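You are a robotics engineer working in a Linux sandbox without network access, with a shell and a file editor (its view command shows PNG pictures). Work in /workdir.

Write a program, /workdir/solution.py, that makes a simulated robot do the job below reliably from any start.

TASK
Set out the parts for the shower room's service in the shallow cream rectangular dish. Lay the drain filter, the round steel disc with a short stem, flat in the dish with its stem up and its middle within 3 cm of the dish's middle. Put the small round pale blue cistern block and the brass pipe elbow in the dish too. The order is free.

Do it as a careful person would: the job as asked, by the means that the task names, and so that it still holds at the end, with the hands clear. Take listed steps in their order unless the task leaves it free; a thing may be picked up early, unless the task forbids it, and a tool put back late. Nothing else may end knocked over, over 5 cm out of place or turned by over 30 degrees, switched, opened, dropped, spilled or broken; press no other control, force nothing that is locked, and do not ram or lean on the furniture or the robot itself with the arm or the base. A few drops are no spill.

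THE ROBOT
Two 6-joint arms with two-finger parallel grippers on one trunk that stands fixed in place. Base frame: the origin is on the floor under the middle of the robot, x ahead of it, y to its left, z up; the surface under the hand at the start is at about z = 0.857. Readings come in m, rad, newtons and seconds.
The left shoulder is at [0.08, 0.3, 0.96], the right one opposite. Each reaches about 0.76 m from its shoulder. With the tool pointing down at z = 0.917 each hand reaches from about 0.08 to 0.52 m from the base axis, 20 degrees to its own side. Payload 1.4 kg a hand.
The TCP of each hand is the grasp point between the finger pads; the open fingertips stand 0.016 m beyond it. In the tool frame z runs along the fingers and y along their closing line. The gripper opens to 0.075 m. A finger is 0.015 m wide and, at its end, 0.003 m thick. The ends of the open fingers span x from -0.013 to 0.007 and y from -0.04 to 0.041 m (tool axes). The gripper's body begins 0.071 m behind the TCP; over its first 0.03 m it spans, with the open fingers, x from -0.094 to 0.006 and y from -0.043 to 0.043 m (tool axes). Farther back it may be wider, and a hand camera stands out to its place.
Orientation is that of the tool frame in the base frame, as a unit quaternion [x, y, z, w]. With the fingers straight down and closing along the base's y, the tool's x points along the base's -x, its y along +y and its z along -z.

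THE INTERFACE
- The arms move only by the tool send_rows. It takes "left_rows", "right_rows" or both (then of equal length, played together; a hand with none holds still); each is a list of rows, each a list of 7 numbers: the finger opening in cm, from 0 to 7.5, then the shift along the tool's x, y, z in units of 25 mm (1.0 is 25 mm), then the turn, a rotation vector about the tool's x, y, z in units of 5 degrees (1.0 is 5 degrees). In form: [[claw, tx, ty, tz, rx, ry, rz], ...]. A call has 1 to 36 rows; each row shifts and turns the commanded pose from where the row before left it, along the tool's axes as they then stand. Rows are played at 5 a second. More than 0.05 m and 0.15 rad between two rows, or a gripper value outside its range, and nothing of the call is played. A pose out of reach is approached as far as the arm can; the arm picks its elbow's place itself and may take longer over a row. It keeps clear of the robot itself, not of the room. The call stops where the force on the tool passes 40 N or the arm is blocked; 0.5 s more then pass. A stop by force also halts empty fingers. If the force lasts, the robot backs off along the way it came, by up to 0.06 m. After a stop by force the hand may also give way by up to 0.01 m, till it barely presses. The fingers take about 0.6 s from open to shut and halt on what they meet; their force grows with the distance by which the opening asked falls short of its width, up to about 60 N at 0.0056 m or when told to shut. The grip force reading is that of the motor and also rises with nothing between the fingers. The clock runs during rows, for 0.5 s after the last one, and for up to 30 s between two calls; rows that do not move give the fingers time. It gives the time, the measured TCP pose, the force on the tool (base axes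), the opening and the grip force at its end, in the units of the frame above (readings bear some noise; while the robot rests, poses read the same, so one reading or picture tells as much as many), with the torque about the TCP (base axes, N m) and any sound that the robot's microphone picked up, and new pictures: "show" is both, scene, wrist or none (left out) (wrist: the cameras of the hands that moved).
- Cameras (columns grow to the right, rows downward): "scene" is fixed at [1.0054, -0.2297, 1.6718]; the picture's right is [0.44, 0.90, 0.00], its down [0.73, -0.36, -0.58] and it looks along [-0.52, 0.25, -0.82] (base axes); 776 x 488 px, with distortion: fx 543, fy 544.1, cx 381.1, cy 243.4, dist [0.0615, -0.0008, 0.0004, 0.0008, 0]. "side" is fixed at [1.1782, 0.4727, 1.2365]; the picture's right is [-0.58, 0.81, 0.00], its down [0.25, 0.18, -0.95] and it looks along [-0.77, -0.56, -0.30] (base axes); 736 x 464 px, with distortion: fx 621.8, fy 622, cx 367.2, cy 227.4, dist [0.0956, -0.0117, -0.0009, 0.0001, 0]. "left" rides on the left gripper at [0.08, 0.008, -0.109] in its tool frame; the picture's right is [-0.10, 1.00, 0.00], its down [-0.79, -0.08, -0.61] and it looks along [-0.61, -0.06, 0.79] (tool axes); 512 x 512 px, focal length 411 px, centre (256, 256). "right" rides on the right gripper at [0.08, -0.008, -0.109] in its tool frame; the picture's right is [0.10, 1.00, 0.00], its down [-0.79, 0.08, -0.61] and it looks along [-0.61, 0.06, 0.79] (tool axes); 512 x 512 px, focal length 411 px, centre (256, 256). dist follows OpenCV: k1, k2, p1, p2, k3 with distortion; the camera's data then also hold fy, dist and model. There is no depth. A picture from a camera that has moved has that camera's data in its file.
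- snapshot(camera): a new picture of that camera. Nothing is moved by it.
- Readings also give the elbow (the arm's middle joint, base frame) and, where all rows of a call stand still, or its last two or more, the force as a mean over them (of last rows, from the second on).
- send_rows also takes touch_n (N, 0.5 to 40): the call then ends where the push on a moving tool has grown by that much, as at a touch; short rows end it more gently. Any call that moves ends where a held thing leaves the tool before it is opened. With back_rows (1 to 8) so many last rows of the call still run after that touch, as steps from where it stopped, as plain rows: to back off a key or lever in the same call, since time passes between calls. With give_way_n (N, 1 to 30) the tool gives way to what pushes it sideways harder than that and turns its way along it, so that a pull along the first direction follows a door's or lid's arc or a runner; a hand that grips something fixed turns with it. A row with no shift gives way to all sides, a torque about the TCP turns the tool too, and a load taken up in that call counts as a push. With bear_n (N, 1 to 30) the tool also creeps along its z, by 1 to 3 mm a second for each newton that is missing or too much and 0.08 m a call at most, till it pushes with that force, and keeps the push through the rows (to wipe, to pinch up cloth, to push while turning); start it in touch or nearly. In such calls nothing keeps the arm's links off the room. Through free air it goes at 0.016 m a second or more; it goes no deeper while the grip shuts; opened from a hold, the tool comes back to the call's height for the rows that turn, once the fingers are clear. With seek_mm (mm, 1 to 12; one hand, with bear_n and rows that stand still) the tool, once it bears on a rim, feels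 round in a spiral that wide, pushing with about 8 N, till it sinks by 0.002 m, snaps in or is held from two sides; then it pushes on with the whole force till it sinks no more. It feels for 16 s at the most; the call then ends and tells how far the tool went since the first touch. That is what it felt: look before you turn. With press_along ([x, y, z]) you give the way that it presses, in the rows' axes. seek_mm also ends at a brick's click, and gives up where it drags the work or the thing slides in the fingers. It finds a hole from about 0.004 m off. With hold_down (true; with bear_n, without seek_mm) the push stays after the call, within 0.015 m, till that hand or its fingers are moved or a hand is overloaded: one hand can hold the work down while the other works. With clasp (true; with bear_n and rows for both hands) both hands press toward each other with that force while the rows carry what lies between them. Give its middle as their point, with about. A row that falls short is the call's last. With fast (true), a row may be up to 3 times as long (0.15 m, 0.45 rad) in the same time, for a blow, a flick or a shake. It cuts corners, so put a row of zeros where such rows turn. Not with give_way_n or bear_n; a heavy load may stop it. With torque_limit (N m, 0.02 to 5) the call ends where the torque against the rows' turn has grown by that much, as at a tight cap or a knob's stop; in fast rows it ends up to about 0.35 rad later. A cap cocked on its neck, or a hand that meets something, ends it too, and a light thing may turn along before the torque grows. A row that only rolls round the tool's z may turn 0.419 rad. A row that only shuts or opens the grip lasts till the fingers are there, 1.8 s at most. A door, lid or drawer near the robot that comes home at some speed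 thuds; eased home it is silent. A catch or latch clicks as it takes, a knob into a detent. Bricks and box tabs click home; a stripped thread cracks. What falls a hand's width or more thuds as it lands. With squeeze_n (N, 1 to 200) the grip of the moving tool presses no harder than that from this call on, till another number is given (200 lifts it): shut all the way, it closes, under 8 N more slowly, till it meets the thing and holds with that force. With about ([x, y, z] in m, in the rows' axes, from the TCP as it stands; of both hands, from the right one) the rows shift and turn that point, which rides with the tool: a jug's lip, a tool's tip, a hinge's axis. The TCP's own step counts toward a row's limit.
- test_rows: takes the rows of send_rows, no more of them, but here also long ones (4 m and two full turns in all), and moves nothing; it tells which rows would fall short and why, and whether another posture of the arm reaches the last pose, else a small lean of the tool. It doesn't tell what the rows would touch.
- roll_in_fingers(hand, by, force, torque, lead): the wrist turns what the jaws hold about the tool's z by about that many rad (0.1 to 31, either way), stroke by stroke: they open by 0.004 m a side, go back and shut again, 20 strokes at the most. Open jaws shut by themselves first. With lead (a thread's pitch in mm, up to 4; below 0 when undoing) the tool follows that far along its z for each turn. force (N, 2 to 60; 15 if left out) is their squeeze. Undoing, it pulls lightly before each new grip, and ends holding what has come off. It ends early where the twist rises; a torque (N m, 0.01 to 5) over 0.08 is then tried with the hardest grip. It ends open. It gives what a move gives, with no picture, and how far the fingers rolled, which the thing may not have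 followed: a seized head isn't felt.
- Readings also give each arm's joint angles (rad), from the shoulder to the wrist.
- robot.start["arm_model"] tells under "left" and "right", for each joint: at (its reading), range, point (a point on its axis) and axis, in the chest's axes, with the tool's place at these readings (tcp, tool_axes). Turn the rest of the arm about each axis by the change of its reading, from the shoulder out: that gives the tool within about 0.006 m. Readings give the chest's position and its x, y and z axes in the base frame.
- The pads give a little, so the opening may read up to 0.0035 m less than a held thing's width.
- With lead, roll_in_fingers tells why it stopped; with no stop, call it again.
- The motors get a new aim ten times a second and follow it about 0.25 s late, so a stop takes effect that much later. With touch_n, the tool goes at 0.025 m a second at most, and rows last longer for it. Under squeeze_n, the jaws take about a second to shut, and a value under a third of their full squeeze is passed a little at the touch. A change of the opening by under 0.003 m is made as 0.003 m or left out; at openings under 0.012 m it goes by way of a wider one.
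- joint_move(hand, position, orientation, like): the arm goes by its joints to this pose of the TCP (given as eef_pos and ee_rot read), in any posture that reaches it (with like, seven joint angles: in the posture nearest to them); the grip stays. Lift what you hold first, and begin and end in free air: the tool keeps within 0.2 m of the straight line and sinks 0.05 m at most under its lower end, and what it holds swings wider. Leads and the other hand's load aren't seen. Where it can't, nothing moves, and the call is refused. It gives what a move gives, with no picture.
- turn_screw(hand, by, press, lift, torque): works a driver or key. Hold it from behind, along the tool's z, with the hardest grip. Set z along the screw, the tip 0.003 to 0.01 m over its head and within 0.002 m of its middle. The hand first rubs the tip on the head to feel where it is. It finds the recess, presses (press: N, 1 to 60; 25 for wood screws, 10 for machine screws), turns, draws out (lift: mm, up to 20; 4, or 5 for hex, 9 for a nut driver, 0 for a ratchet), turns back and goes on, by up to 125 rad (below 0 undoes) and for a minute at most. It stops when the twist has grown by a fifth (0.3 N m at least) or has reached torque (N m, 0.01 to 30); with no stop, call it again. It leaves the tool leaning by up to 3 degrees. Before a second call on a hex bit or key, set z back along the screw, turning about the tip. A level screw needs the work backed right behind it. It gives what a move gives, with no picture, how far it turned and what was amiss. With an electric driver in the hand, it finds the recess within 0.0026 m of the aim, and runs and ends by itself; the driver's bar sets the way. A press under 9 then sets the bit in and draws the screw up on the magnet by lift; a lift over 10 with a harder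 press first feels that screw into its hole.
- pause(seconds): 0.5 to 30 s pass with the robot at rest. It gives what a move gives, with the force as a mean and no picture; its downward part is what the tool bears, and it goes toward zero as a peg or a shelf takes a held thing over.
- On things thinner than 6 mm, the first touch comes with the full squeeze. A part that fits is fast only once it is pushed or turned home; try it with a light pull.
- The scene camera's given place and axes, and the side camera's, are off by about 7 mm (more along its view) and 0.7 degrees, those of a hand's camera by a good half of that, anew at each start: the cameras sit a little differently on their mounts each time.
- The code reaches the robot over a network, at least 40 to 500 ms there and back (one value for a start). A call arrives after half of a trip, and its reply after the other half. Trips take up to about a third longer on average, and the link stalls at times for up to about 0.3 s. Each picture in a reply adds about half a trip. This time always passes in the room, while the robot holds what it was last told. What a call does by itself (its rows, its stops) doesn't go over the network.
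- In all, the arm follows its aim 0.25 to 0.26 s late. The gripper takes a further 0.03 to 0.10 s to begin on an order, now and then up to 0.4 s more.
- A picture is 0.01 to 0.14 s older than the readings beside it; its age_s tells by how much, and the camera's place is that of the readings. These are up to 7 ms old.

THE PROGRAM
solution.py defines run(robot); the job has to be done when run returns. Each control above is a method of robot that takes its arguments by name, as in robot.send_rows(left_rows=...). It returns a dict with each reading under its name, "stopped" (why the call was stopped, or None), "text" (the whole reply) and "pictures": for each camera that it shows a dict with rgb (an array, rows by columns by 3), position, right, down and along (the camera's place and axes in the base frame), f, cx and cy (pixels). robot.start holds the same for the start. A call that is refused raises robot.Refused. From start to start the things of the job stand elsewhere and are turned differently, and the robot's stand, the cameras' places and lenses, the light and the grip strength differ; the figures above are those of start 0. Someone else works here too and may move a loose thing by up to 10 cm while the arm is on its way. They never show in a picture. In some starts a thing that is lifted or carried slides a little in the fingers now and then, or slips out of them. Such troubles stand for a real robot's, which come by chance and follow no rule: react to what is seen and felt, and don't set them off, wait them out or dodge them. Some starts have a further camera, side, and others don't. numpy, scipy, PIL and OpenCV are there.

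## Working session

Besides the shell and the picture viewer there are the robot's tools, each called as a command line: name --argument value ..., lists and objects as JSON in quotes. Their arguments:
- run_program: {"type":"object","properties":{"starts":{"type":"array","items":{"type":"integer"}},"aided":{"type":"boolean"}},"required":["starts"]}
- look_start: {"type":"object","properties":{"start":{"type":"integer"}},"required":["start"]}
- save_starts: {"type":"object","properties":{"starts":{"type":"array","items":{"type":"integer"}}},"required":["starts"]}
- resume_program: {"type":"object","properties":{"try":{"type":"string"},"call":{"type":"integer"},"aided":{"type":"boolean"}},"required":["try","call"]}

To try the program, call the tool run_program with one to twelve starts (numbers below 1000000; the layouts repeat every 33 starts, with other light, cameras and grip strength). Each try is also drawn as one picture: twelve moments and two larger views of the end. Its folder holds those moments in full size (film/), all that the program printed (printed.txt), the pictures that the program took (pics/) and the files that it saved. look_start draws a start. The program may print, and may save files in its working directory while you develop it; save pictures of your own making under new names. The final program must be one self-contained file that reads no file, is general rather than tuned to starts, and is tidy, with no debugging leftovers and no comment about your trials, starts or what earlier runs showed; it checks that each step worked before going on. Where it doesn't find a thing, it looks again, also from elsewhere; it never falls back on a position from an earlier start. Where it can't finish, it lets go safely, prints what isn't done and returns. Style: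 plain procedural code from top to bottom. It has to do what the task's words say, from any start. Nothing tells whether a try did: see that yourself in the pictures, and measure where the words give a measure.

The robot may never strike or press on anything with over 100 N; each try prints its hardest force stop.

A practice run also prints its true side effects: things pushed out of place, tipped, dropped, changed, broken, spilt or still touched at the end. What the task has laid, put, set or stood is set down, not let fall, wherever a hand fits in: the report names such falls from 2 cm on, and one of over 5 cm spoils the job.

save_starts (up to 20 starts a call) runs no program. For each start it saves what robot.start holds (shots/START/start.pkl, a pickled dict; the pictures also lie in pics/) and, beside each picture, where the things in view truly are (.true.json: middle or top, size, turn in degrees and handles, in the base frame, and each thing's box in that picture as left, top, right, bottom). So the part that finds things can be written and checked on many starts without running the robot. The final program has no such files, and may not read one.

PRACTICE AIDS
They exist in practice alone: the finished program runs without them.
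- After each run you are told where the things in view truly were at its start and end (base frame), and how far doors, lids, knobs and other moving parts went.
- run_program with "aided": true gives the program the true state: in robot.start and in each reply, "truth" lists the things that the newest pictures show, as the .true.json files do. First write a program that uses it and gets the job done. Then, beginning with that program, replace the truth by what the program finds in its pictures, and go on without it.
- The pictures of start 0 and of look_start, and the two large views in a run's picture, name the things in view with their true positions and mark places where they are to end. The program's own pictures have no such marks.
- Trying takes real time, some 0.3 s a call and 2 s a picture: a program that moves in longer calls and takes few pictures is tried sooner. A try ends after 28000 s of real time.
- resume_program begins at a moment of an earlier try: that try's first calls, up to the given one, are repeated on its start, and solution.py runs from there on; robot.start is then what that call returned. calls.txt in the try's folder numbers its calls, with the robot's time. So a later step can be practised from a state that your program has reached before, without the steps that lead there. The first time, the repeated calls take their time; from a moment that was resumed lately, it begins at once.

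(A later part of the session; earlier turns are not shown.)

```bash
cd /workdir && cat src/c_arm.py src/d_plan.py
```

```text
from b_find import *  #DEV


# ---------------------------------------------------------------- the arms

def leaning(azimuth, tilt):
    """Tool axes with the fingers swung by tilt from straight down toward azimuth."""
    return about(2, azimuth) @ about(1, np.pi - tilt)


def joints_for(hand, pos, rot):
    """Joint angles for tool poses, and the reach to spare. Too far a pose is drawn in at its height."""
    wrist = pos + rot @ WRIST_IN_TOOL - SHOULDER[hand]
    swing = heading(wrist)
    local = about(2, -swing) @ rot
    pitch = np.arctan2(local[..., 0, 2], local[..., 2, 2]) % (2 * np.pi)
    yaw = -np.arcsin(np.clip(local[..., 1, 2], -1, 1))
    roll = np.arctan2(local[..., 1, 0], local[..., 1, 1])
    out = np.hypot(wrist[..., 0], wrist[..., 1]) - SHOULDER_OUT - WRIST_LINK * np.sin(pitch)
    up = wrist[..., 2] - WRIST_LINK * np.cos(pitch)
    spare = np.sqrt(np.maximum(STRETCHED ** 2 - up ** 2, 0)) - out
    out = out + np.minimum(spare, 0)
    cosine = (out ** 2 + up ** 2 - UPPER_ARM ** 2 - FOREARM ** 2) / (2 * UPPER_ARM * FOREARM)
    bend = np.arccos(np.clip(cosine, -1, 1))
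    lift = np.arctan2(out, up) - np.arctan2(FOREARM * np.sin(bend), UPPER_ARM + FOREARM * np.cos(bend))
    return np.stack([swing, lift, bend, pitch - lift - bend, yaw, roll], axis=-1), spare


def arm_at(hand, joints):
    """The arm's chain of points from the shoulder to the TCP, and the tool's axes."""
    swing = about(2, joints[0])
    pitches = np.cumsum(joints[1:4])
    rot = swing @ about(1, pitches[2]) @ about(0, joints[4]) @ about(2, joints[5])
    links = (swing @ about(1, pitches) @ UP) * np.array([[UPPER_ARM], [FOREARM], [WRIST_LINK]])
    chain = np.cumsum([SHOULDER[hand] + SHOULDER_OUT * swing[:, 0], *links, -rot @ WRIST_IN_TOOL], axis=0)
    return chain, rot


def read_pose(job, hand):
    return np.array(job["now"][hand + "_eef_pos"]), Rotation.from_quat(job["now"][hand + "_ee_rot"]).as_matrix()


def tool_pose(job, hand):
    """The tool's pose, corrected by the shift and twist that its camera has shown."""
    pos, rot = read_pose(job, hand)
    return pos + job[hand]["shift"], rot @ job[hand]["twist"]


def reach_to_spare(job, hand, pos, rot):
    """How far corrected tool poses are from the end of the arm's reach or of a joint's range."""
    joints, spare = joints_for(hand, pos - job[hand]["shift"], rot @ job[hand]["twist"].T)
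    return np.minimum(spare, 0.15 * np.minimum(joints - JOINT_RANGE[0], JOINT_RANGE[1] - joints).min(axis=-1))


def send(job, hand, poses, **options):
    """Play commanded poses. False if the call ended early."""
    arm, rows = job[hand], []
    for pos, rot in poses:
        shift, swing = pos - arm["aim"][0], turn_between(arm["aim"][1], rot)
        count = int(max(np.linalg.norm(shift) / 0.048, np.linalg.norm(swing) / 0.145)) + 1
        for axes in arm["aim"][1] @ turn(np.outer(np.arange(count), swing / count)):
            row = (100 * arm["opening"], *(shift @ axes / count / 0.025), *np.degrees(swing / count / 5))
            rows.append([float(value) for value in row])
        arm["aim"] = pos, rot
    for first in range(0, len(rows), 36):
        job["now"] = job["robot"].send_rows(**{hand + "_rows": rows[first:first + 36]}, **options)
        NOTE(job)  #DEV
        if job["now"]["stopped"] or "out of reach" in job["now"]["text"]:
            arm["aim"] = read_pose(job, hand)
            return False
    return True


def path_between(hand, start, goal, fractions, straight):
    """Poses from start to goal, in a straight line or on an arc round the shoulder."""
    ends = [pos - SHOULDER[hand] for pos, _ in (start, goal)]
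    sweep = 0.0 if straight else wrapped(heading(ends[1]) - heading(ends[0]))
    back, forth = about(2, -sweep), about(2, sweep * fractions)
    places = ends[0] + np.outer(fractions, back @ ends[1] - ends[0])
    turns = start[1] @ turn(np.outer(fractions, turn_between(start[1], back @ goal[1])))
    return SHOULDER[hand] + np.einsum("nij,nj->ni", forth, places), forth @ turns


def move(job, hand, pos, rot, speed=0.12, straight=True):
    """Move the tool smoothly, aiming each joint ahead by its friction lag. False if it was stopped."""
    arm = job[hand]
    start, goal = read_pose(job, hand), (pos - arm["shift"], rot @ arm["twist"].T)
    length = max(np.linalg.norm(goal[0] - start[0]), 0.3 * np.linalg.norm(turn_between(start[1], goal[1])))
    fractions = (1 - np.cos(np.linspace(0, np.pi, int(5 * length / speed) + 3))) / 2
    places, turns = path_between(hand, start, goal, fractions, straight)
    way, poses = np.zeros(6), []
    for step, joints in zip(np.diff(joints_for(hand, places, turns)[0], axis=0),
                            joints_for(hand, places[1:] + arm["bias"], turns[1:])[0]):
        way = np.clip(way + step / 0.002, -1, 1)
        chain, axes = arm_at(hand, np.clip(joints + way * FRICTION_LAG, *JOINT_RANGE))
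        poses.append((chain[-1], axes))
    return send(job, hand, poses)


def move_exactly(job, hand, pos, rot, speed, within):
    """Move the tool and aim further by what it falls short, till it is within that distance."""
    for _ in range(4):
        if not move(job, hand, pos, rot, speed):
            return False
        miss = pos - tool_pose(job, hand)[0]
        LOG(job, "   move", hand, pos.round(3), (-miss * 1000).round(1), (job[hand]["bias"] * 1000).round(1))  #DEV
        job[hand]["bias"] = np.clip(job[hand]["bias"] + 0.35 * miss, -0.008, 0.008)
        if np.linalg.norm(miss) < within:
            break
    return True


def set_fingers(job, hand, opening, **options):
    job[hand]["opening"] = min(opening, WIDE_OPEN)
    return send(job, hand, [job[hand]["aim"]] * 3, **options)


def rise(job, hand, height):
    """Lift the tool straight up to at least that height over the counter."""
    pos, rot = tool_pose(job, hand)
    if pos[2] < job["table"] + height - 0.01:
        move(job, hand, np.r_[pos[:2], job["table"] + height], rot)


def travel(job, hand, pos, rot):
    """Take the empty hand to a pose in free air, over the things on the counter."""
    rise(job, hand, 0.09)
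    job[hand]["opening"], job[hand]["bias"] = WIDE_OPEN, np.zeros(3)
    return move(job, hand, pos, rot, 0.14, straight=False) or move(job, hand, pos, rot, 0.08, straight=False)


def park(job, hand, swing=0.0):
    azimuth = job[hand]["home"] + swing
    pos = np.r_[(SHOULDER[hand] + 0.27 * level(azimuth))[:2], job["table"] + 0.17]
    if np.linalg.norm(pos - tool_pose(job, hand)[0]) > 0.05:
        travel(job, hand, pos, leaning(azimuth, 0.3))


def finger_points(openings):
    """Points on both faces of both fingers (tool axes), for each opening."""
    x, z = np.r_[FINGER_PLATE, along_polyline(FINGER_PLATE, 0.011)[0]].T
    one = np.r_[np.c_[x, 0 * z, z], np.c_[x, np.interp(z, *FINGER_THICKNESS), z]]
    one = one + np.outer(openings, [0, 0.5, 0])[:, None]
    return np.concatenate([one, one * [1, -1, 1]], axis=1)


def body_points(job, hand):
    """Points on the gripper's body, and on the hand camera and its stalk (tool axes)."""
    lens, axes = job[hand]["camera_box"]
    cube = np.mgrid[-1:2, -1:2, -1:2].reshape(3, -1).T
    box = lens + (cube * 0.0115 - [0, 0, 0.013]) @ axes.T
    stalk = box.mean(axis=0) - np.outer(np.arange(0.02, 0.09, 0.012), [1, 0, 0])
    return np.r_[box, stalk, cube * [0.05, 0.045, 0.008] + [-0.044, 0, -0.07]]


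# ---------------------------------------------------------------- looking

def hide_arm(cam, hand, pos, rot):
    """Blank the pixels that an arm covers in a fixed camera's picture."""
    chain, axes = arm_at(hand, joints_for(hand, pos, rot)[0])
    palm = pos + axes @ [-0.044, 0, -0.06]
    parts = [(chain[:4], 0.05), ([chain[3], palm], 0.045), ([palm, pos], 0.04),
             ([palm - 0.05 * axes[:, 1], palm + 0.05 * axes[:, 1]], 0.04),
             (pos + np.array([[0, 0, -0.12], [0.1, 0, -0.12]]) @ axes.T, 0.015)]
    for line, radius in parts:
        for point in along_polyline(np.array(line), 0.012)[0]:
            size = radius * cam["focal"][0] / np.linalg.norm(point - cam["pos"])
            cv2.circle(cam["clear"], tuple(int(v) for v in project(cam, point)), int(size), 0, -1)


def fixed_view(job, camera="scene"):
    cam = camera_of(job["robot"].snapshot(camera=camera)["pictures"][camera])
    for hand in SHOULDER:
        hide_arm(cam, hand, *read_pose(job, hand))
    return cam


def measure_mount(job, hand, cam):
    """Note where the hand camera sits on the tool, if it sees the open fingers better than ever before."""
    read_pos, read_rot = read_pose(job, hand)
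    for offset in np.transpose(combinations([-0.004, 0, 0.004], [-0.003, 0.003], [-0.008, 0, 0.008])):
        pos, rot = refine(cam, "fingers", read_pos + cam["rot"] @ offset, read_rot, [0.004] * 3, [1e-4] * 3, (14, 9, 5))
        pos, rot = refine(cam, "fingers", pos, rot, [0.004] * 3, [0.007] * 3, (5, 3, 2))
        score = edge_match(cam, "fingers", pos, rot)
        cam.setdefault("fits", []).append((score, (cam["pos"] - pos) @ rot))  #DEV
        if score > job[hand]["mount"][0]:
            job[hand]["mount"] = score, (cam["pos"] - pos) @ rot, rot.T @ cam["rot"]


def hand_view(job, hand):
    """A new picture of a hand's camera, placed by its measured mount, with the fingers blanked."""
    cam = camera_of(job["robot"].snapshot(camera=hand)["pictures"][hand])
    opening = job["now"][hand + "_opening"]
    if opening > WIDE_OPEN - 0.0005:
        measure_mount(job, hand, cam)
    _, lens, axes = job[hand]["mount"]
    pos, rot = tool_pose(job, hand)
    cam["pos"], cam["rot"] = pos + rot @ lens, rot @ axes
    outline = np.r_[FINGER_OUTLINE, [[0.007, 0.03, -0.05], [-0.09, 0.03, -0.06], [-0.09, 0.003, -0.06]]]
    for side in (-1, 1):
        pixels = project(cam, pos + ((outline + [0, opening / 2, 0]) * [1, side, 1]) @ rot.T)
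        cv2.fillPoly(cam["clear"], [np.round(pixels).astype(np.int32)], 0)
    cam["clear"][int(project(cam, pos + rot @ [0.007, 0, -0.05])[1]):] = 0
    cam["clear"] = cv2.erode(cam["clear"], np.ones((9, 9)))
    return cam


def view_from_above(job, hand, target, distance, swing=0.0):
    """A hand camera's picture of target from that distance, clear of the fingers and as steep as reach allows."""
    azimuth = heading(target - SHOULDER[hand])
    rots = leaning(azimuth + swing, np.radians(np.arange(10, 46, 5)))
    places = target - rots @ (job[hand]["camera_box"][0] + distance * unit(np.array([-0.42, 0, 1])))
    best = np.argmax(np.minimum(reach_to_spare(job, hand, places, rots), 0.03))
    short = min(joints_for(hand, places[best] - job[hand]["shift"], rots[best])[1] - 0.02, 0)
    pos = places[best] + short * level(azimuth)
    travel(job, hand, np.r_[pos[:2], max(pos[2], job["table"] + 0.085)], rots[best])
    return hand_view(job, hand)
from c_arm import *  #DEV


# ---------------------------------------------------------------- planning

def shortfall(margin, ample, least):
    """A cost: 0 for an ample margin, 3 at the least one, and steeply more below that."""
    return 3 * (np.maximum(ample - margin, 0) / (ample - least)) ** 2 + 2000 * np.maximum(least - margin, 0)


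def on_map(chart, points):
    cells = np.clip(((points[..., :2] - GRID_LOW) / CELL).astype(int), 0, np.array(chart.shape) - 1)
    return chart[cells[..., 0], cells[..., 1]]


def free_room(job, points, name):
    """The distance of points from the dish's rim and from all things but the named part; negative inside."""
    things = job["things"]
    prisms = [(np.abs(dish_distance(things["dish"], points) + DISH_WALL) - DISH_WALL, HEIGHT["dish"]),
              (np.maximum(on_map(job["clutter"], points), -5 * dish_distance(things["dish"], points)), CLUTTER_HEIGHT)]
    for other in set(things) - {"dish", name}:
        away = np.linalg.norm(points[..., :2] - things[other][0][:2], axis=-1)
        floor = floor_at(things["dish"], things[other][0]) - job["table"]
        tiers = ((0.037, 0.004), (0.022, 0.01), (0.007, 0.03)) if other == "filter" else ((RADIUS[other], HEIGHT[other]),)
        prisms += [(away - radius, floor + height) for radius, height in tiers]
    gaps = np.array([(beside, points[..., 2] - job["table"] - top) for beside, top in prisms])
    return np.min(np.linalg.norm(np.maximum(gaps, 0), axis=1) + np.minimum(gaps.max(axis=1), 0), axis=0)


def pose_cost(job, hand, name, pos, rot, opening, sunk=0.0):
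    """The cost of tool poses for their reach and for their nearness to things. sunk is a known height error."""
    def placed(points):
        return pos[:, None] + points @ rot.transpose(0, 2, 1) + sunk * UP

    body = placed(body_points(job, hand))
    fingers = placed(finger_points(opening))
    return (shortfall(reach_to_spare(job, hand, pos, rot), 0.02, 0.002)
            + shortfall(body[..., 2].min(axis=1) - job["table"], 0.018, 0.005)
            + shortfall(free_room(job, body, name).min(axis=1), 0.02, 0.005)
            + shortfall(free_room(job, fingers, name).min(axis=1), 0.014, 0.0))


def grips_on(hand, name, pos, rot):
    """Ways to grip a part with a level closing line: rows of the hand's azimuth, the grip's middle, width and cost."""
    outward = heading(pos - SHOULDER[hand])
    if name == "elbow":
        lines = [(rot @ level(np.radians(angle)), pos + rot @ [x, y, 0], *rest) for angle, x, y, *rest in ELBOW_GRIPS]
        lines.append((rot[:, 2], pos + rot @ CROWN[name], HEIGHT[name], 0))
        grips = [(heading(line) + np.pi / 2, *middle, width + 0.02 * abs(line[2]), cost + 12 * line[2] ** 2)
                 for line, middle, width, cost in lines if abs(line[2]) < 0.8]
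    else:
        azimuths = outward + np.radians(np.arange(-72, 73, 8))
        slants = np.abs(level(azimuths + np.pi / 2) @ rot[:, 2])
        middle, width = (pos + 0.022 * rot[:, 2], 0.012) if name == "filter" else (pos, 0.034)
        grips = [(azimuth, *middle, width + 0.01 * slant, 12 * min(slant ** 2, 1 - slant ** 2))
                 for azimuth, slant in zip(azimuths, slants)]
    grips = np.array(grips)
    grips[:, 0] = outward + wrapped(2 * (grips[:, 0] - outward)) / 2
    grips[:, -1] += 0.8 * (grips[:, 0] - outward) ** 2
    return grips


def height_error(job, name):
    """How far a part was seen below the surface that it must rest on."""
    pos, rot = job["things"][name]
    return floor_at(job["things"]["dish"], pos) + underside(name, rot) - pos[2]


def plan_grasp(job, hand, name):
    """The best grasp of a part by one hand: its cost, the tool's pose and the opening to come in with."""
    grips = grips_on(hand, name, *job["things"][name])
    index, tilt, higher, shallower, slack = combinations(
        np.arange(len(grips)), np.radians([10, 20, 28, 34, 40, 44, 47, 50, 52, 54, 56, 58]),
        [0, 0.003, 0.006] if name == "block" else [0, 0.002], [0, 0.003, 0.006], [0.034, 0.016])
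    azimuth, x, y, z, width, cost = grips[index].T
    tip = z + higher - (0.009 if name == "filter" else 0.006)
    axes = leaning(azimuth, tilt)
    places = np.c_[x, y, tip - axes[:, 2] @ [0.007, 0, 0.016]] - (0.004 + shallower)[:, None] * level(azimuth)
    opening = np.minimum(width + slack, WIDE_OPEN)
    cost = cost + pose_cost(job, hand, name, places, axes, opening, height_error(job, name))
    cost += 2 * (tilt - 0.7) ** 2 + higher / 0.007 + (shallower / 0.005) ** 2 + 0.5 * (slack < 0.03)
    best = np.argmin(cost)
    LOG(job, " grasp", hand, name, "cost", cost[best].round(1), "az", np.degrees(wrapped(azimuth[best] - heading(places[best] - SHOULDER[hand]))).round(), "tilt", np.degrees(tilt[best]).round(), "hi", higher[best], "sh", shallower[best], "open", opening[best].round(3), "grip", index[best], "spare", reach_to_spare(job, hand, places[best], axes[best]).round(3))  #DEV
    return cost[best], places[best], axes[best], opening[best]


def plan_drag(job, hand, name):
    """The best way to draw a part nearer, with the shut fingertips on its top: cost, the tool's pose and the pull."""
    pos, rot = job["things"][name]
    top = np.r_[(pos + rot @ CROWN[name])[:2], pos[2] + underside(name, -rot)]
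    outward = heading(pos - SHOULDER[hand])
    aside = np.radians(np.arange(-60, 61, 10))
    pulls = -DRAG_LENGTH * level(outward + aside)
    room = np.min([free_room(job, pos + share * pulls, name) for share in (0.5, 1)], axis=0) - RADIUS[name]
    pull = pulls[np.argmin(shortfall(room, 0.03, 0.005) + 3 * aside ** 2)]
    swing, tilt, roll, beyond = combinations(np.radians(np.arange(-32, 33, 8)), np.radians(np.arange(42, 79, 2)),
                                             np.radians(np.arange(-90, 91, 15)), np.arange(-0.008, 0.009, 0.004))
    axes = leaning(outward + swing, tilt) @ about(2, roll)
    corners = np.array(combinations([-0.006, 0.007], [-0.003, 0.003], [0.016]))
    places = top + np.outer(beyond, level(outward)) - axes @ [0.004, 0, 0.016]
    places[:, 2] = top[2] - (axes[:, 2] @ corners).min(axis=1)
    sunk = height_error(job, name)
    cost = np.max([pose_cost(job, hand, name, places + share * pull, axes, 0 * tilt, sunk) for share in (0, 0.5, 1)], axis=0)
    cost += ((0.008 - beyond) / 0.005) ** 2 + 0.5 * roll ** 2 + swing ** 2
    best = np.argmin(cost)
    LOG(job, " drag", hand, name, "cost", cost[best].round(1), np.degrees([swing[best], tilt[best], roll[best]]).round(), "beyond", beyond[best].round(3), "pull", pull.round(3), "spare", reach_to_spare(job, hand, places[best], axes[best]).round(3), "body", ((places[best] + body_points(job, hand) @ axes[best].T)[:, 2].min() + sunk - job["table"]).round(3), "dist", np.linalg.norm((pos - SHOULDER[hand])[:2]).round(3))  #DEV
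    return cost[best], places[best], axes[best], pull


def spots_in_dish(job, name):
    """Places for a part on the dish's floor, and their costs."""
    centre, axes = job["things"]["dish"]
    if name == "filter":
        x, y = combinations(*[np.arange(-0.015, 0.016, 0.005)] * 2)
    else:
        x, y = combinations(np.arange(-0.09, 0.091, 0.006), np.arange(-0.045, 0.046, 0.009))
    spots = centre + np.c_[x, y] @ axes.T[:2] + DISH_FLOOR * UP
    cost = shortfall(free_room(job, spots, name) - RADIUS[name], 0.016, 0.002)
    if name == "filter":
        cost += (np.hypot(x, y) / 0.007) ** 2
    else:
        way = np.linspace(job["things"][name][0], spots, 30)
        cost += shortfall(np.hypot(x, y) - RADIUS["filter"] - RADIUS[name], 0.005, -0.005)
        cost += np.linalg.norm((way - centre)[..., :2], axis=2).min(axis=0) < RADIUS[name] + 0.015
    keep = np.argsort(cost)[:90]
    return spots[keep], cost[keep]


def spots_on_counter(job, name):
    """Places on the bare counter where the hand nearest to the dish can take a part over, and their costs."""
    pos, dish = job["things"][name][0], job["things"]["dish"]
    taker = min(SHOULDER, key=lambda hand: np.linalg.norm(dish[0] - SHOULDER[hand]))
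    share, beyond = combinations(np.arange(-0.3, 1.6, 0.05), np.arange(0, 0.15, 0.015))
    spots = pos + np.outer(share, dish[0] - pos) + np.outer(beyond, unit(dish[0] * [1, 1, 0]))
    spots[:, 2] = job["table"]
    room = np.min([free_room(job, spots, name), on_map(job["bare"], spots), dish_distance(dish, spots)], axis=0)
    cost = shortfall(room - RADIUS[name], 0.035, 0.01)
    cost += 40 * np.maximum(np.linalg.norm((spots - SHOULDER[taker])[:, :2], axis=1) - 0.62, 0)
    keep = np.argsort(cost)[:150]
    return spots[keep], cost[keep]


def held_pose(job, name, pos, rot):
    """A part's pose in the axes of a tool that grips it at the given pose."""
    return (job["things"][name][0] - pos) @ rot, rot.T @ job["things"][name][1]


def plan_release(job, hand, name, grasp_rot, held, width, spots, spot_cost):
    """The best way to set a held part down on one of the spots: its cost and the tool's pose."""
    held_pos, held_rot = held
    index, swing, nod = combinations(np.arange(len(spots)), np.radians([-45, -30, -20, -10, 0, 10, 20, 30, 45]),
                                     np.radians(np.arange(-15, 16, 3)))
    axes = leaning(heading(spots[index] - SHOULDER[hand]) + swing, np.arccos(-grasp_rot[2, 2]) + nod)
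    height = underside(name, axes @ held_rot)
    places = spots[index] + np.outer(height, UP) - axes @ held_pos
    cost = spot_cost[index] + pose_cost(job, hand, name, places, axes, np.full(len(index), width + 0.012))
    cost += 0.8 * swing ** 2 + (nod / 0.3) ** 2 + 120 * (height - height.min())
    best = np.argmin(cost)
    LOG(job, " release", hand, name, "cost", cost[best].round(1), "spot", ((spots[index[best]] - job["things"]["dish"][0]) @ job["things"]["dish"][1]).round(3), "swing", np.degrees(swing[best]).round(), "nod", np.degrees(nod[best]).round(), "spare", reach_to_spare(job, hand, places[best], axes[best]).round(3))  #DEV
    return cost[best], places[best], axes[best]
```

```bash
cd /workdir && cat src/e_job.py; cat tools/exp_drop.py; cat tools/sum.sh; cat tools/dev.py
```

```text
from d_plan import *  #DEV


# ---------------------------------------------------------------- keeping track of the things

def survey_view(job, attempt):
    """A picture of the counter; later attempts look from other places."""
    cameras = [camera for camera in ("scene", "side") if camera in job["robot"].start["pictures"]]
    if attempt < 4:
        for hand in SHOULDER:
            park(job, hand, (0, 0.6, -0.6, 0)[attempt])
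        return fixed_view(job, cameras[-1 if attempt == 3 else 0])
    hand = list(SHOULDER)[attempt % 2]
    azimuth = job[hand]["home"] + (0, 0.55, -0.55)[(attempt - 4) // 2]
    cam = view_from_above(job, hand, np.r_[(SHOULDER[hand] + 0.56 * level(azimuth))[:2], job["table"]], 0.45)
    park(job, hand)
    return cam


def survey(job, wanted):
    """Find the dish and the parts that aren't known to lie in it. True if it and the wanted part are found."""
    found = {}
    for attempt in range(10):
        cam = survey_view(job, attempt)
        dish = find_dish(cam, job["table"], 0.0005 if job["things"] or found else 0.01)
        if dish and not found:
            found = {"dish": dish, **{name: job["things"][name] for name in job["in_dish"]}}
            job["table"], overview = dish[0][2], cam
        elif dish and np.linalg.norm(found["dish"][0] - dish[0]) < 0.1:
            cam["pos"] += found["dish"][0] - dish[0]
        for name in PARTS:
            if found and name not in found:
                taken = [(found[other][0], RADIUS[other] - 0.005) for other in PARTS if other in found]
                pose = find_part(cam, name, found["dish"], taken + job["ruled_out"][name], False)
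                if name == wanted and not pose:
                    pose = find_part(cam, name, found["dish"], taken + job["ruled_out"][name], True)
                if pose:
                    found[name] = pose
                    SHOW(cam, name, *pose, cam["score"])  #DEV
        if wanted in found:
            job["things"] = found
            job["clutter"], job["bare"] = map_counter(overview, found)
            return True
    job["ruled_out"][wanted].clear()
    return False


def dish_has_moved(job):
    """See by the fixed camera whether the dish was moved; if so, note where it and its contents are now."""
    cam, things = fixed_view(job), job["things"]
    centre, axes = things["dish"]
    in_place = search(cam, "dish", centre, yawed([-4, -2, 0, 2, 4], axes), 0.012, (0.95, 1, 1.05))[0]
    score, pos, rot = search(cam, "dish", centre, yawed(np.arange(-45, 46, 3), axes), 0.11, (0.95, 1, 1.05))
    LOG(job, " dishcheck", ((onto_height(cam, pos, centre[2]) - centre) * 1000).round(), round(score, 2), round(in_place, 2))  #DEV
    if score < 0.12 + max(in_place, 0.28):
        return False
    pos, rot = refine(cam, "dish", onto_height(cam, pos, centre[2]), rot, [0.02, 0.02, 1e-4], [1e-5, 1e-5, 0.1], (3, 2))
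    for name in job["in_dish"] | {"dish"}:
        things[name] = pos + rot @ axes.T @ (things[name][0] - centre), rot @ axes.T @ things[name][1]
    return True


def line_up(job, hand, cam, seen):
    """Correct an arm's pose and its picture's so that the dish, as seen there, lies level and in its place."""
    arm, centre = job[hand], job["things"]["dish"][0]
    pos, rot = tool_pose(job, hand)
    upright = turn(np.cross(seen[1][:, 2], UP))
    cam["pos"], cam["rot"] = centre + upright @ (cam["pos"] - seen[0]), upright @ cam["rot"]
    arm["shift"] = arm["shift"] + centre + upright @ (pos - seen[0]) - pos
    arm["twist"] = arm["twist"] @ rot.T @ upright @ rot
    job["things"]["dish"] = centre, upright @ seen[1]
    LOG(job, " dish", hand, "shift", (arm["shift"] * 1000).round(1), "twist", np.degrees(turn_between(np.eye(3), arm["twist"])).round(1))  #DEV


def lying_properly(job):
    """The parts that lie in the dish as asked. Till the filter does, the others have to leave room for it."""
    dish, proper = job["things"]["dish"], set()
    for name in (name for name in PARTS if name in job["in_dish"]):
        pos, rot = job["things"][name]
        LOG(None, " lies", name, ((pos - dish[0]) @ dish[1] * 1000).round(1), "tilt", np.degrees(np.arccos(rot[2, 2])).round(1))  #DEV
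        off_middle = np.linalg.norm((pos - dish[0])[:2])
        if name == "filter":
            good = off_middle < 0.022 and rot[2, 2] > np.cos(0.13)
        else:
            good = dish_distance(dish, pos) < -0.014 and ("filter" in proper or off_middle > RADIUS[name] + 0.03)
        if good:
            proper.add(name)
    return proper


def inspect_dish(job, hand, expected):
    """Look at the dish closely, line the arm up with it and see which of the expected parts lie in it."""
    seen, found = False, set()
    for swing in VIEW_SWINGS:
        cam = view_from_above(job, hand, job["things"]["dish"][0], 0.35, swing)
        rim = None if dish_has_moved(job) else find_rim(cam, *job["things"]["dish"])
        if not rim:
            continue
        seen = True
        line_up(job, hand, cam, rim)
        for name in ("elbow", "block", "filter"):
            pose = name in expected and find_in_dish(cam, name, job["things"]["dish"])
            if pose:
                job["things"][name] = pose
                found.add(name)
        if found == expected:
            break
    if seen:
        job["in_dish"] = found
        job["done"] = lying_properly(job)
    return seen


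# ---------------------------------------------------------------- handling the parts

def look_at_part(job, hand, name):
    """Find a part again from close above. False if it isn't where it was."""
    pos = job["things"][name][0]
    for swing in VIEW_SWINGS:
        pose = find_near(view_from_above(job, hand, pos, 0.25, swing), name, pos)
        if pose and abs(pose[0][2] - underside(name, pose[1]) - job["table"]) < 0.025:
            job["things"][name] = pose
            return True
    job["ruled_out"][name].append((pos, 0.015))
    return False


def follow_part(job, hand, name):
    """Take the part's pose anew from where the hand stands. False if it is gone or has moved."""
    pos, rot = job["things"][name]
    loose_tilt = 0.01 if rot[2, 2] > 0.99 else 0.2
    score, pose = fit_near(hand_view(job, hand), name, pos, yawed([-8, 0, 8], rot), 0.015, loose_tilt)
    LOG(job, " follow", name, ((pose[0] - pos) * 1000).round(1), "None" if score < CLOSE_MATCH[name] or np.linalg.norm(pose[0] - pos) > 0.02 else "")  #DEV
    if score < CLOSE_MATCH[name] or np.linalg.norm(pose[0] - pos) > 0.02:
        return False
    job["things"][name] = pose
    return True


def hover(job, hand, name, pos, rot):
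    """Stop short of a tool pose at a part and look once more: the place as that look corrects it, or None."""
    offset = pos - job["things"][name][0]
    arrived = move_exactly(job, hand, pos + 0.04 * UP - 0.02 * level(heading(rot[:, 2])), rot, 0.1, 0.01)
    return job["things"][name][0] + offset if arrived and follow_part(job, hand, name) else None


def pick_up(job, hand, name, pos, rot, opening):
    """Grip a part by a planned grasp. True if it is held."""
    pos = hover(job, hand, name, pos, rot)
    if pos is None:
        return False
    job[hand]["opening"] = opening
    for above, within in ((0.028, 0.005), (0.01, 0.005), (0, 0.003)):
        if not move_exactly(job, hand, pos + above * UP, rot, 0.04, within):
            return False
    if np.linalg.norm(tool_pose(job, hand)[0] - pos) > 0.008:
        return False
    set_fingers(job, hand, 0.0, squeeze_n=GRIP_FORCE)
    LOG(job, " closed", job["now"][hand + "_opening"], job["now"][hand + "_grip_force"])  #DEV
    return holding(job, hand, name)


def holding(job, hand, name):
    narrowest, widest = GRIP_WIDTH[name]
    return narrowest < job["now"][hand + "_opening"] < widest and "left the tool" not in str(job["now"]["stopped"])


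def let_go(job, hand):
    """Open the fingers a little and lift them clear."""
    if job[hand]["opening"] == 0 and job["now"][hand + "_opening"] > 0.003:
        set_fingers(job, hand, job["now"][hand + "_opening"] + 0.014)
    rise(job, hand, 0.09)


def touch_down(job, hand, pos, rot):
    """Lower the tool to the given pose, and on until it, or what it holds, rests on something."""
    if not move(job, hand, pos + 0.003 * UP, rot, 0.04):
        return
    unfollowed = 0.0
    for _ in range(8):
        before, (aim, axes) = tool_pose(job, hand)[0][2], job[hand]["aim"]
        if not send(job, hand, [(aim - 0.0015 * UP, axes), (aim - 0.003 * UP, axes)]):
            return
        LOG(job, "   down", ((tool_pose(job, hand)[0] - pos) * 1000).round(1), job["now"][hand + "_contact_force"])  #DEV
        height = tool_pose(job, hand)[0][2]
        unfollowed = max(unfollowed + 0.003 - (before - height), 0)
        if unfollowed > np.clip(height - pos[2], 0.002, 0.007):
            send(job, hand, [(aim, axes)])
            return


def drag_nearer(job, hand, name, pos, rot, pull):
    """Draw a part over the counter by a planned drag."""
    job[hand]["opening"] = 0.0
    pos = hover(job, hand, name, pos, rot)
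    if pos is not None and move_exactly(job, hand, pos + 0.015 * UP, rot, 0.04, 0.003):
        touch_down(job, hand, pos, rot)
        job[hand]["bias"] = job[hand]["bias"] - DRAG_PRESS * UP
        move(job, hand, tool_pose(job, hand)[0] + pull, rot, 0.025)
        LOG(job, "   dragged", ((tool_pose(job, hand)[0] - pos - pull) * 1000).round(1))  #DEV


def carry(job, hand, name):
    """Carry the gripped part low over the counter and set it down: in the dish, or else for the other hand."""
    start, axes = tool_pose(job, hand)
    held, width = held_pose(job, name, start, axes), job["now"][hand + "_opening"]
    arrived = move_exactly(job, hand, start + CARRY_HEIGHT * UP, axes, 0.05, 0.005)
    for _ in range(3):
        if not (arrived and holding(job, hand, name)):
            break
        cost, pos, rot = plan_release(job, hand, name, axes, held, width, *spots_in_dish(job, name))
        if cost > TOO_COSTLY:
            _, pos, rot = plan_release(job, hand, name, axes, held, width, *spots_on_counter(job, name))
        arrived = move_exactly(job, hand, pos + CARRY_HEIGHT * UP, rot, 0.08, 0.005)
        if arrived and holding(job, hand, name) and not dish_has_moved(job):
            touch_down(job, hand, pos, rot)
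            return
    if holding(job, hand, name) and move(job, hand, start + CARRY_HEIGHT * UP, axes, 0.05):
        touch_down(job, hand, start, axes)


def choose_hand(job, name):
    """The hand that can best take a part and, if it can, also bring it into the dish."""
    costs = {}
    for hand in SHOULDER:
        cost, pos, rot, opening = plan_grasp(job, hand, name)
        held = held_pose(job, name, pos, rot)
        release = plan_release(job, hand, name, rot, held, opening - 0.03, *spots_in_dish(job, name))
        costs[hand] = cost + min(release[0], TOO_COSTLY)
    return min(costs, key=costs.get)


def fetch(job, name):
    """One attempt to bring a part into the dish, or nearer to a hand that can."""
    hand, things = choose_hand(job, name), job["things"]
    LOG(job, "fetch", name, hand)  #DEV
    inside = {part for part in PARTS if part in things and dish_distance(things["dish"], things[part][0]) < 0}
    if not inspect_dish(job, hand, inside) or name in job["done"] or not look_at_part(job, hand, name):
        return
    cost, *grasp = plan_grasp(job, hand, name)
    drag_cost, *drag = plan_drag(job, hand, name) if cost > TOO_COSTLY else [np.inf]
    if drag_cost < min(cost, 2 * TOO_COSTLY):
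        drag_nearer(job, hand, name, *drag)
    elif cost < 2 * TOO_COSTLY and pick_up(job, hand, name, *grasp):
        carry(job, hand, name)
    let_go(job, hand)
    if dish_distance(things["dish"], tool_pose(job, hand)[0]) < 0.02:
        inspect_dish(job, hand, job["in_dish"] | {name})


def new_job(robot):
    job = {"robot": robot, "now": robot.start, "table": TABLE_GUESS, "things": {}, "in_dish": set(), "done": set(),
           "ruled_out": {name: [] for name in PARTS}}
    BEGIN(job, globals())  #DEV
    for hand in SHOULDER:
        pos, rot = read_pose(job, hand)
        cam = camera_of(robot.start["pictures"][hand])
        job[hand] = {"aim": (pos, rot), "opening": WIDE_OPEN, "bias": np.zeros(3),
                     "shift": np.zeros(3), "twist": np.eye(3), "home": heading(pos - SHOULDER[hand]),
                     "camera_box": ((cam["pos"] - pos) @ rot, rot.T @ cam["rot"]), "mount": (-1, None, None)}
        measure_mount(job, hand, cam)
    return job


def run(robot):
    job = new_job(robot)
    attempts = dict.fromkeys(PARTS, 0)
    while True:
        waiting = [name for name in PARTS if name not in job["done"] and attempts[name] < MOST_ATTEMPTS]
        if not waiting:
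            break
        name = min(waiting, key=lambda part: (attempts[part] // 3, part not in job["in_dish"] - {"filter"}))
        if survey(job, name):
            fetch(job, name)
            attempts[name] += 1
        else:
            attempts[name] += MOST_ATTEMPTS // 3
    for hand in SHOULDER:
        park(job, hand)
    for name in PARTS:
        if name not in job["done"]:
            print("Not done: the", name, "isn't properly in the dish.")
    END(job)  #DEV
_carry, _dropped = carry, {}


def carry(job, hand, name):
    _dropped[name] = _dropped.get(name, 0) + 1
    if _dropped[name] > 1:
        return _carry(job, hand, name)
    rng = np.random.default_rng(int(job["now"]["clock"] * 10))
    start, axes = tool_pose(job, hand)
    dish = job["things"]["dish"]
    held = held_pose(job, name, start, axes)
    way = np.linspace(job["things"][name][0], dish[0], 300)
    off = rng.uniform(-1, 1) * {"filter": 0.02, "elbow": 0.01, "block": 0.007}[name]
    spot = np.r_[way[np.argmin(abs(dish_distance(dish, way) + 0.002 - off))][:2], dish[0][2] + DISH_FLOOR + CARRY_HEIGHT]
    _, pos, rot = plan_release(job, hand, name, axes, held, 0.03, spot[None], np.zeros(1))
    move_exactly(job, hand, start + CARRY_HEIGHT * UP, axes, 0.05, 0.005) and move_exactly(job, hand, pos, rot, 0.08, 0.005)
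    set_fingers(job, hand, 0.075)
    rise(job, hand, 0.13)
    import dev
    job["robot"].snapshot(camera=hand)
    T = dev._S["truth"][name]
    LOG(job, "TRUTH-dropped", name, round(off, 3), T["centre"], "tilt", T["tilt"])
for d in runs/$1_start*; do echo "== $d: $(grep -e ' fetch' -e STOP -e ' dragged' -e 'follow.*None' $d/log.txt | awk '{printf "%s ", ($2=="fetch" ? substr($3,1,1) substr($4,1,1) : ($2=="STOP" ? ($0~/left the tool/ ? "slip" : ($3=="None" ? "reach" : "STOP")) : $2))}')"; grep -e TRUTH -e END $d/log.txt | tr '\n' ' '; echo; done
import numpy as np, cv2, pickle, types
import common as _c
_S={'job':None,'tiles':[],'cams':[],'truth':{}}
__all__=['LOG','SHOW','NOTE','BEGIN','END']
class _P:
    def __init__(s,r): s._r=r
    def __getattr__(s,k):
        v=getattr(s._r,k)
        if k not in('snapshot','send_rows'): return v
        def f(**a):
            r=v(**a)
            if k=='snapshot' and r.get('truth'): _S['truth'].update(_c.T_of(r))
            return r
        return f
import atexit
def _dump(): pickle.dump(_S['moves'],open('moves.pkl','wb')); pickle.dump(_S['cams'],open('cams.pkl','wb'))
def BEGIN(job,g): atexit.register(_dump); job['robot']=_P(job['robot']); _S.update(moves=[],job=job,V=types.SimpleNamespace(**g),tiles=[],cams=[],truth={}); open('log.txt','w').close(); NOTE(job)
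def LOG(job,*a):
    job=_S['job']
    if job is None: print(*a); return
    with open('log.txt','a') as f: print(round(job['now']['clock']),*a,file=f)
def NOTE(job):
    r=job['now']
    if 'left' in job: _S['moves'].append(({h:(job[h]['aim'],job[h]['opening']) for h in('left','right')},{k:v for k,v in r.items() if k not in('pictures','truth')}))
    if r.get('stopped') or 'out of reach' in r.get('text',''): LOG(job,'STOP',r['stopped'],r['text'][:200].replace('\n',' '))
    if r.get('sound') or r.get('sounds'): LOG(job,'SOUND',r.get('sound'),r.get('sounds'))
def SHOW(cam,name,pos,rot,score):
    if _S['job'] is None: _S['last']=(pos,rot,score); return
    V=_S['V']; k=len(_S['tiles'])
    t=_c.tile(V,cam,name,pos,rot,'',size=160,zoom=1.2 if name=='dish' else 1.8)
    if cam['rot'][2,1]>0: t=t[::-1,::-1].copy()
    l=f"{k} t{_S['job']['now']['clock']:.0f} {name} {score:.2f}"
    cv2.putText(t,l,(2,11),0,0.4,(255,255,255),3); cv2.putText(t,l,(2,11),0,0.4,(160,0,0),1)
    _S['tiles'].append(t); LOG(None,'  see',k,name,np.round(pos,3),round(float(score),2))
    c={q:cam[q] for q in ('pos','rot','focal','centre','dist','size')}; c['png']=cv2.imencode('.png',np.dstack([cam['rgb'],np.uint8(cam['clear']*255)]))[1]
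    c['truth']=dict(_S['truth']); c['t']=_S['job']['now']['clock']; c['table']=_S['job']['table']
    _S['cams'].append((c,name,pos,rot,score))
    cv2.imwrite('tiles.png',_c.mont(_S['tiles'],10))
def END(job):
    pickle.dump(_S['moves'],open('moves.pkl','wb'))
    if _S['truth']:
        job['robot'].snapshot(camera='scene'); T=_S['truth']; D=T['dish']; out=[]; ok=True
        for n in('filter','elbow','block'):
            q=(np.array(T[n]['centre'])-D['centre'])@_c.Rz(D['yaw']); h=T[n]['foot_top_z'][0]-D['foot_top_z'][0]
            ok&=bool(h<.008 and (np.hypot(*q[:2])<.03 and T[n]['tilt']<5 if n=='filter' else abs(q[0])<.105 and abs(q[1])<.06))
            out.append(f"{n} {q[0]*1000:.0f},{q[1]*1000:.0f} h{h*1000:.0f} tilt{T[n]['tilt']}")
        LOG(job,'TRUTH','OK' if ok else 'FAIL',' | '.join(out))
    pickle.dump(_S['cams'],open('cams.pkl','wb')); LOG(job,'END',job['done'])
```

```bash
cd /workdir && bash tools/sum.sh 015; grep -v -e '   move' -e '   down' -e ' release' -e 'dishcheck' runs/015_start13/log.txt | head -120
```

```text
== runs/015_start12: fl follow fl fl er br br br br br br br br 
55 TRUTH-dropped filter 0.011 [0.616, 0.22, 0.89] tilt 18 159 TRUTH-dropped elbow -0.005 [0.588, 0.05, 0.889] tilt 29 208 TRUTH-dropped block -0.001 [0.626, 0.073, 0.885] tilt 90 601 TRUTH OK filter -7,-8 h4 tilt0 | elbow 23,57 h-1 tilt28 | block -18,41 h-2 tilt90 601 END {'filter', 'elbow'} 
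== runs/015_start13: fl fr fr er slip er br slip br fr fr fr fr fr fr fr fr fr 
42 TRUTH-dropped filter 0.011 [0.578, 0.078, 0.877] tilt 19 217 TRUTH-dropped elbow -0.01 [0.601, -0.198, 0.863] tilt 0 305 TRUTH-dropped block -0.001 [0.707, -0.179, 0.864] tilt 0 857 TRUTH FAIL filter -1,-109 h-2 tilt17 | elbow 64,-21 h2 tilt0 | block -60,8 h4 tilt0 857 END {'block', 'elbow'} 
== runs/015_start3: fl follow fl fl er er el br br 
59 TRUTH-dropped filter 0.011 [0.648, 0.126, 0.887] tilt 20 161 TRUTH-dropped elbow -0.002 [0.554, -0.068, 0.885] tilt 90 467 TRUTH-dropped block 0.006 [0.649, -0.116, 0.872] tilt 180 543 TRUTH OK filter 1,-3 h4 tilt0 | elbow -68,-25 h-2 tilt90 | block -70,35 h4 tilt180 543 END {'block', 'elbow', 'filter'} 
7   see 0 filter [0.606 0.267 0.855] 0.64
7   see 1 elbow [ 0.641 -0.32   0.865] 0.65
7   see 2 block [ 0.721 -0.195  0.867] 0.85
7  grasp left filter cost 0.0 az -0.0 tilt 40.0 hi 0.0 sh 0.0 open 0.046 grip 9 spare 0.093
7  grasp right filter cost 226.1 az -0.0 tilt 58.0 hi 0.002 sh 0.006 open 0.046 grip 9 spare -0.07
7 fetch filter left
16   see 3 dish [ 0.562 -0.03   0.85 ] 0.78
16  dish left shift [  5.  -17.8   2.4] twist [-2.6 -0.5  1.5]
21   see 4 filter [0.606 0.272 0.855] 0.89
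21  grasp left filter cost 0.0 az -0.0 tilt 40.0 hi 0.0 sh 0.0 open 0.046 grip 9 spare 0.098
24   see 5 filter [0.608 0.273 0.854] 0.79
24  follow filter [ 2.3  0.6 -0.1] 
32  closed 0.0111 30.2
42 TRUTH-dropped filter 0.011 [0.578, 0.078, 0.877] tilt 19
45   see 6 dish [ 0.572 -0.043  0.856] 0.73
45  dish left shift [  5.6 -17.5   1.4] twist [-2.8 -0.4  1.6]
45   see 7 filter [ 0.505 -0.008  0.83 ] 0.32
45   see 8 filter [ 0.485 -0.089  0.858] 0.23
45   see 9 filter [ 0.627 -0.01   0.864] 0.16
45   see 10 filter [ 0.548 -0.003  0.853] 0.13
49   see 11 dish [ 0.57 -0.04  0.85] 0.63
49  dish left shift [  5.3 -17.7   3. ] twist [-2.3 -1.6  1.3]
49   see 12 filter [ 0.511 -0.11   0.82 ] 0.27
49   see 13 filter [0.515 0.004 0.844] 0.2
49   see 14 filter [ 0.48  -0.08   0.864] 0.28
54   see 15 dish [ 0.578 -0.045  0.864] 0.71
54  dish left shift [  2.6 -21.4   1.7] twist [-2.8  1.3  1.5]
54   see 16 filter [ 0.495 -0.013  0.841] 0.3
54   see 17 filter [ 0.556 -0.025  0.824] 0.17
54   see 18 filter [ 0.733 -0.047  0.821] 0.24
54   see 19 filter [ 0.621 -0.001  0.88 ] 0.18
59   see 20 elbow [ 0.641 -0.32   0.865] 0.63
59   see 21 block [ 0.721 -0.195  0.867] 0.85
88   see 22 filter [ 0.711 -0.031  0.872] 0.66
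88  grasp left filter cost 5.0 az 25.0 tilt 58.0 hi 0.0 sh 0.006 open 0.046 grip 12 spare 0.002
88  grasp right filter cost 1.8 az -9.0 tilt 58.0 hi 0.0 sh 0.0 open 0.048 grip 8 spare 0.012
88 fetch filter right
102   see 23 dish [ 0.569 -0.017  0.859] 0.74
102  dish right shift [  3.5 -16.1  -0.2] twist [ 2.5  1.4 -1.2]
106   see 24 filter [ 0.759 -0.054  0.861] 0.0
108   see 25 filter [ 0.691 -0.001  0.904] 0.0
112   see 26 filter [ 0.721 -0.043  0.887] 0.0
116   see 27 elbow [ 0.642 -0.32   0.865] 0.64
116   see 28 block [ 0.721 -0.195  0.867] 0.85
144   see 29 filter [ 0.711 -0.033  0.872] 0.68
144  grasp left filter cost 5.5 az 16.0 tilt 58.0 hi 0.0 sh 0.003 open 0.046 grip 11 spare 0.005
144  grasp right filter cost 1.2 az -17.0 tilt 58.0 hi 0.0 sh 0.0 open 0.047 grip 7 spare 0.012
144 fetch filter right
160   see 30 dish [ 0.571 -0.042  0.855] 0.67
160  dish right shift [  4.4 -16.6  -0.8] twist [ 2.6  1.3 -1.2]
164   see 31 filter [ 0.694 -0.074  0.901] 0.0
166   see 32 filter [ 0.694 -0.001  0.904] 0.0
170   see 33 filter [ 0.721 -0.044  0.887] 0.0
174   see 34 elbow [ 0.641 -0.32   0.865] 0.64
174   see 35 block [ 0.721 -0.195  0.867] 0.85
174  grasp left elbow cost 412.0 az 5.0 tilt 58.0 hi 0.002 sh 0.006 open 0.075 grip 7 spare -0.111
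174  grasp right elbow cost 0.0 az 5.0 tilt 40.0 hi 0.0 sh 0.0 open 0.074 grip 0 spare 0.077
174 fetch elbow right
183   see 36 dish [ 0.573 -0.042  0.855] 0.74
183  dish right shift [  4.1 -16.7  -0.6] twist [ 2.7  1.3 -1.2]
188   see 37 elbow [ 0.644 -0.332  0.868] 0.57
188   see 38 elbow [ 0.654 -0.34   0.849] 0.5
188  grasp right elbow cost 0.0 az 8.0 tilt 40.0 hi 0.0 sh 0.0 open 0.074 grip 0 spare 0.073
198   see 39 elbow [ 0.646 -0.333  0.867] 0.56
198  follow elbow [ 2.5 -0.9 -0.8] 
207  closed 0.0435 29.1
214 STOP stopped in row 11 (right hand): the held thing left the tool; the commanded pose is now the measured one clock: 213.6 left_eef_pos: [0.3286, 0.319, 1.0215] left_ee_rot: [-0.005, 0.987, -0.027, 0.159] left_contact_force: [2.6, -1.0, 1.0] left_ft_torque: [0.01, -0.02, -0.02] left_opening: 0.0748 left_grip_
217 TRUTH-dropped elbow -0.01 [0.601, -0.198, 0.863] tilt 0
221   see 40 elbow [ 0.6   -0.21   0.865] 0.59
221   see 41 block [ 0.721 -0.195  0.867] 0.85
221  grasp left elbow cost 32.9 az -3.0 tilt 56.0 hi 0.002 sh 0.006 open 0.075 grip 5 spare -0.004
221  grasp right elbow cost 0.1 az 23.0 tilt 40.0 hi 0.0 sh 0.0 open 0.074 grip 0 spare 0.094
221 fetch elbow right
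230   see 42 dish [ 0.572 -0.043  0.855] 0.69
230  dish right shift [  3.7 -16.9  -0.8] twist [ 2.6  1.3 -1.2]
234   see 43 elbow [ 0.602 -0.218  0.865] 0.64
234  grasp right elbow cost 0.1 az 22.0 tilt 40.0 hi 0.0 sh 0.0 open 0.074 grip 0 spare 0.093
238   see 44 elbow [ 0.604 -0.22   0.867] 0.65
238  follow elbow [ 1.4 -1.9  2.2] 
246  closed 0.044 29.4
267   see 45 dish [ 0.573 -0.045  0.856] 0.75
267  dish right shift [  3.  -13.8  -1.4] twist [ 2.7  1.4 -1.3]
267   see 46 elbow [ 0.51  -0.015  0.867] 0.72
267  lies elbow [ 65.9 -20.5  14.8] tilt 0.1
273   see 47 block [ 0.721 -0.195  0.867] 0.85
273  grasp left block cost 315.5 az 0.0 tilt 58.0 hi 0.006 sh 0.006 open 0.068 grip 9 spare -0.089
273  grasp right block cost 0.1 az 0.0 tilt 50.0 hi 0.0 sh 0.0 open 0.068 grip 9 spare 0.02
273 fetch block right
279   see 48 dish [ 0.571 -0.04   0.854] 0.75
279  dish right shift [  4.1 -16.1  -1. ] twist [ 2.7  1.4 -1.2]
279   see 49 elbow [ 0.511 -0.014  0.866] 0.71
279  lies elbow [ 65.9 -20.6  14.8] tilt 0.1
286   see 50 block [ 0.725 -0.204  0.868] 0.8
286  grasp right block cost 0.1 az 0.0 tilt 50.0 hi 0.0 sh 0.0 open 0.068 grip 9 spare 0.019
289   see 51 block [ 0.724 -0.204  0.869] 0.74
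289  follow block [-0.5 -0.4  0.8] 
298  closed 0.033 28.0
301 STOP stopped in row 5 (right hand): the held thing left the tool; the commanded pose is now the measured one clock: 301.3 left_eef_pos: [0.3286, 0.3188, 1.0215] left_ee_rot: [-0.005, 0.987, -0.027, 0.159] left_contact_force: [0.7, 0.0, 0.5] left_ft_torque: [0.0, 0.02, -0.02] left_opening: 0.0748 left_grip_fo
305 TRUTH-dropped block -0.001 [0.707, -0.179, 0.864] tilt 0
309   see 52 block [ 0.708 -0.192  0.867] 0.84
309  grasp left block cost 258.5 az 0.0 tilt 58.0 hi 0.006 sh 0.006 open 0.068 grip 9 spare -0.076
309  grasp right block cost 0.0 az 0.0 tilt 47.0 hi 0.0 sh 0.0 open 0.068 grip 9 spare 0.022
309 fetch block right
316   see 53 dish [ 0.572 -0.043  0.854] 0.74
316  dish right shift [  4.6 -15.9  -0.8] twist [ 2.7  1.4 -1.2]
316   see 54 elbow [ 0.51  -0.015  0.867] 0.71
316  lies elbow [ 65.8 -20.5  14.8] tilt 0.1
322   see 55 block [ 0.713 -0.199  0.867] 0.79
322  grasp right block cost 0.0 az 0.0 tilt 47.0 hi 0.0 sh 0.0 open 0.068 grip 9 spare 0.019
325   see 56 block [ 0.711 -0.201  0.868] 0.78
325  follow block [-1.9 -1.5  1.2] 
332  closed 0.033 28.8
350   see 57 dish [ 0.572 -0.043  0.856] 0.74
350  dish right shift [  4.6 -15.7  -1.7] twist [ 2.7  1.4 -1.2]
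350   see 58 elbow [ 0.511 -0.014  0.866] 0.72
350   see 59 block [ 0.631 -0.055  0.87 ] 0.74
350  lies elbow [ 65.9 -20.7  14.8] tilt 0.1
350  lies block [-58.8   8.6  16.5] tilt 0.0
382   see 60 filter [ 0.713 -0.03   0.872] 0.69
382  grasp left filter cost 6.9 az 8.0 tilt 56.0 hi 0.002 sh 0.006 open 0.047 grip 10 spare 0.004
```

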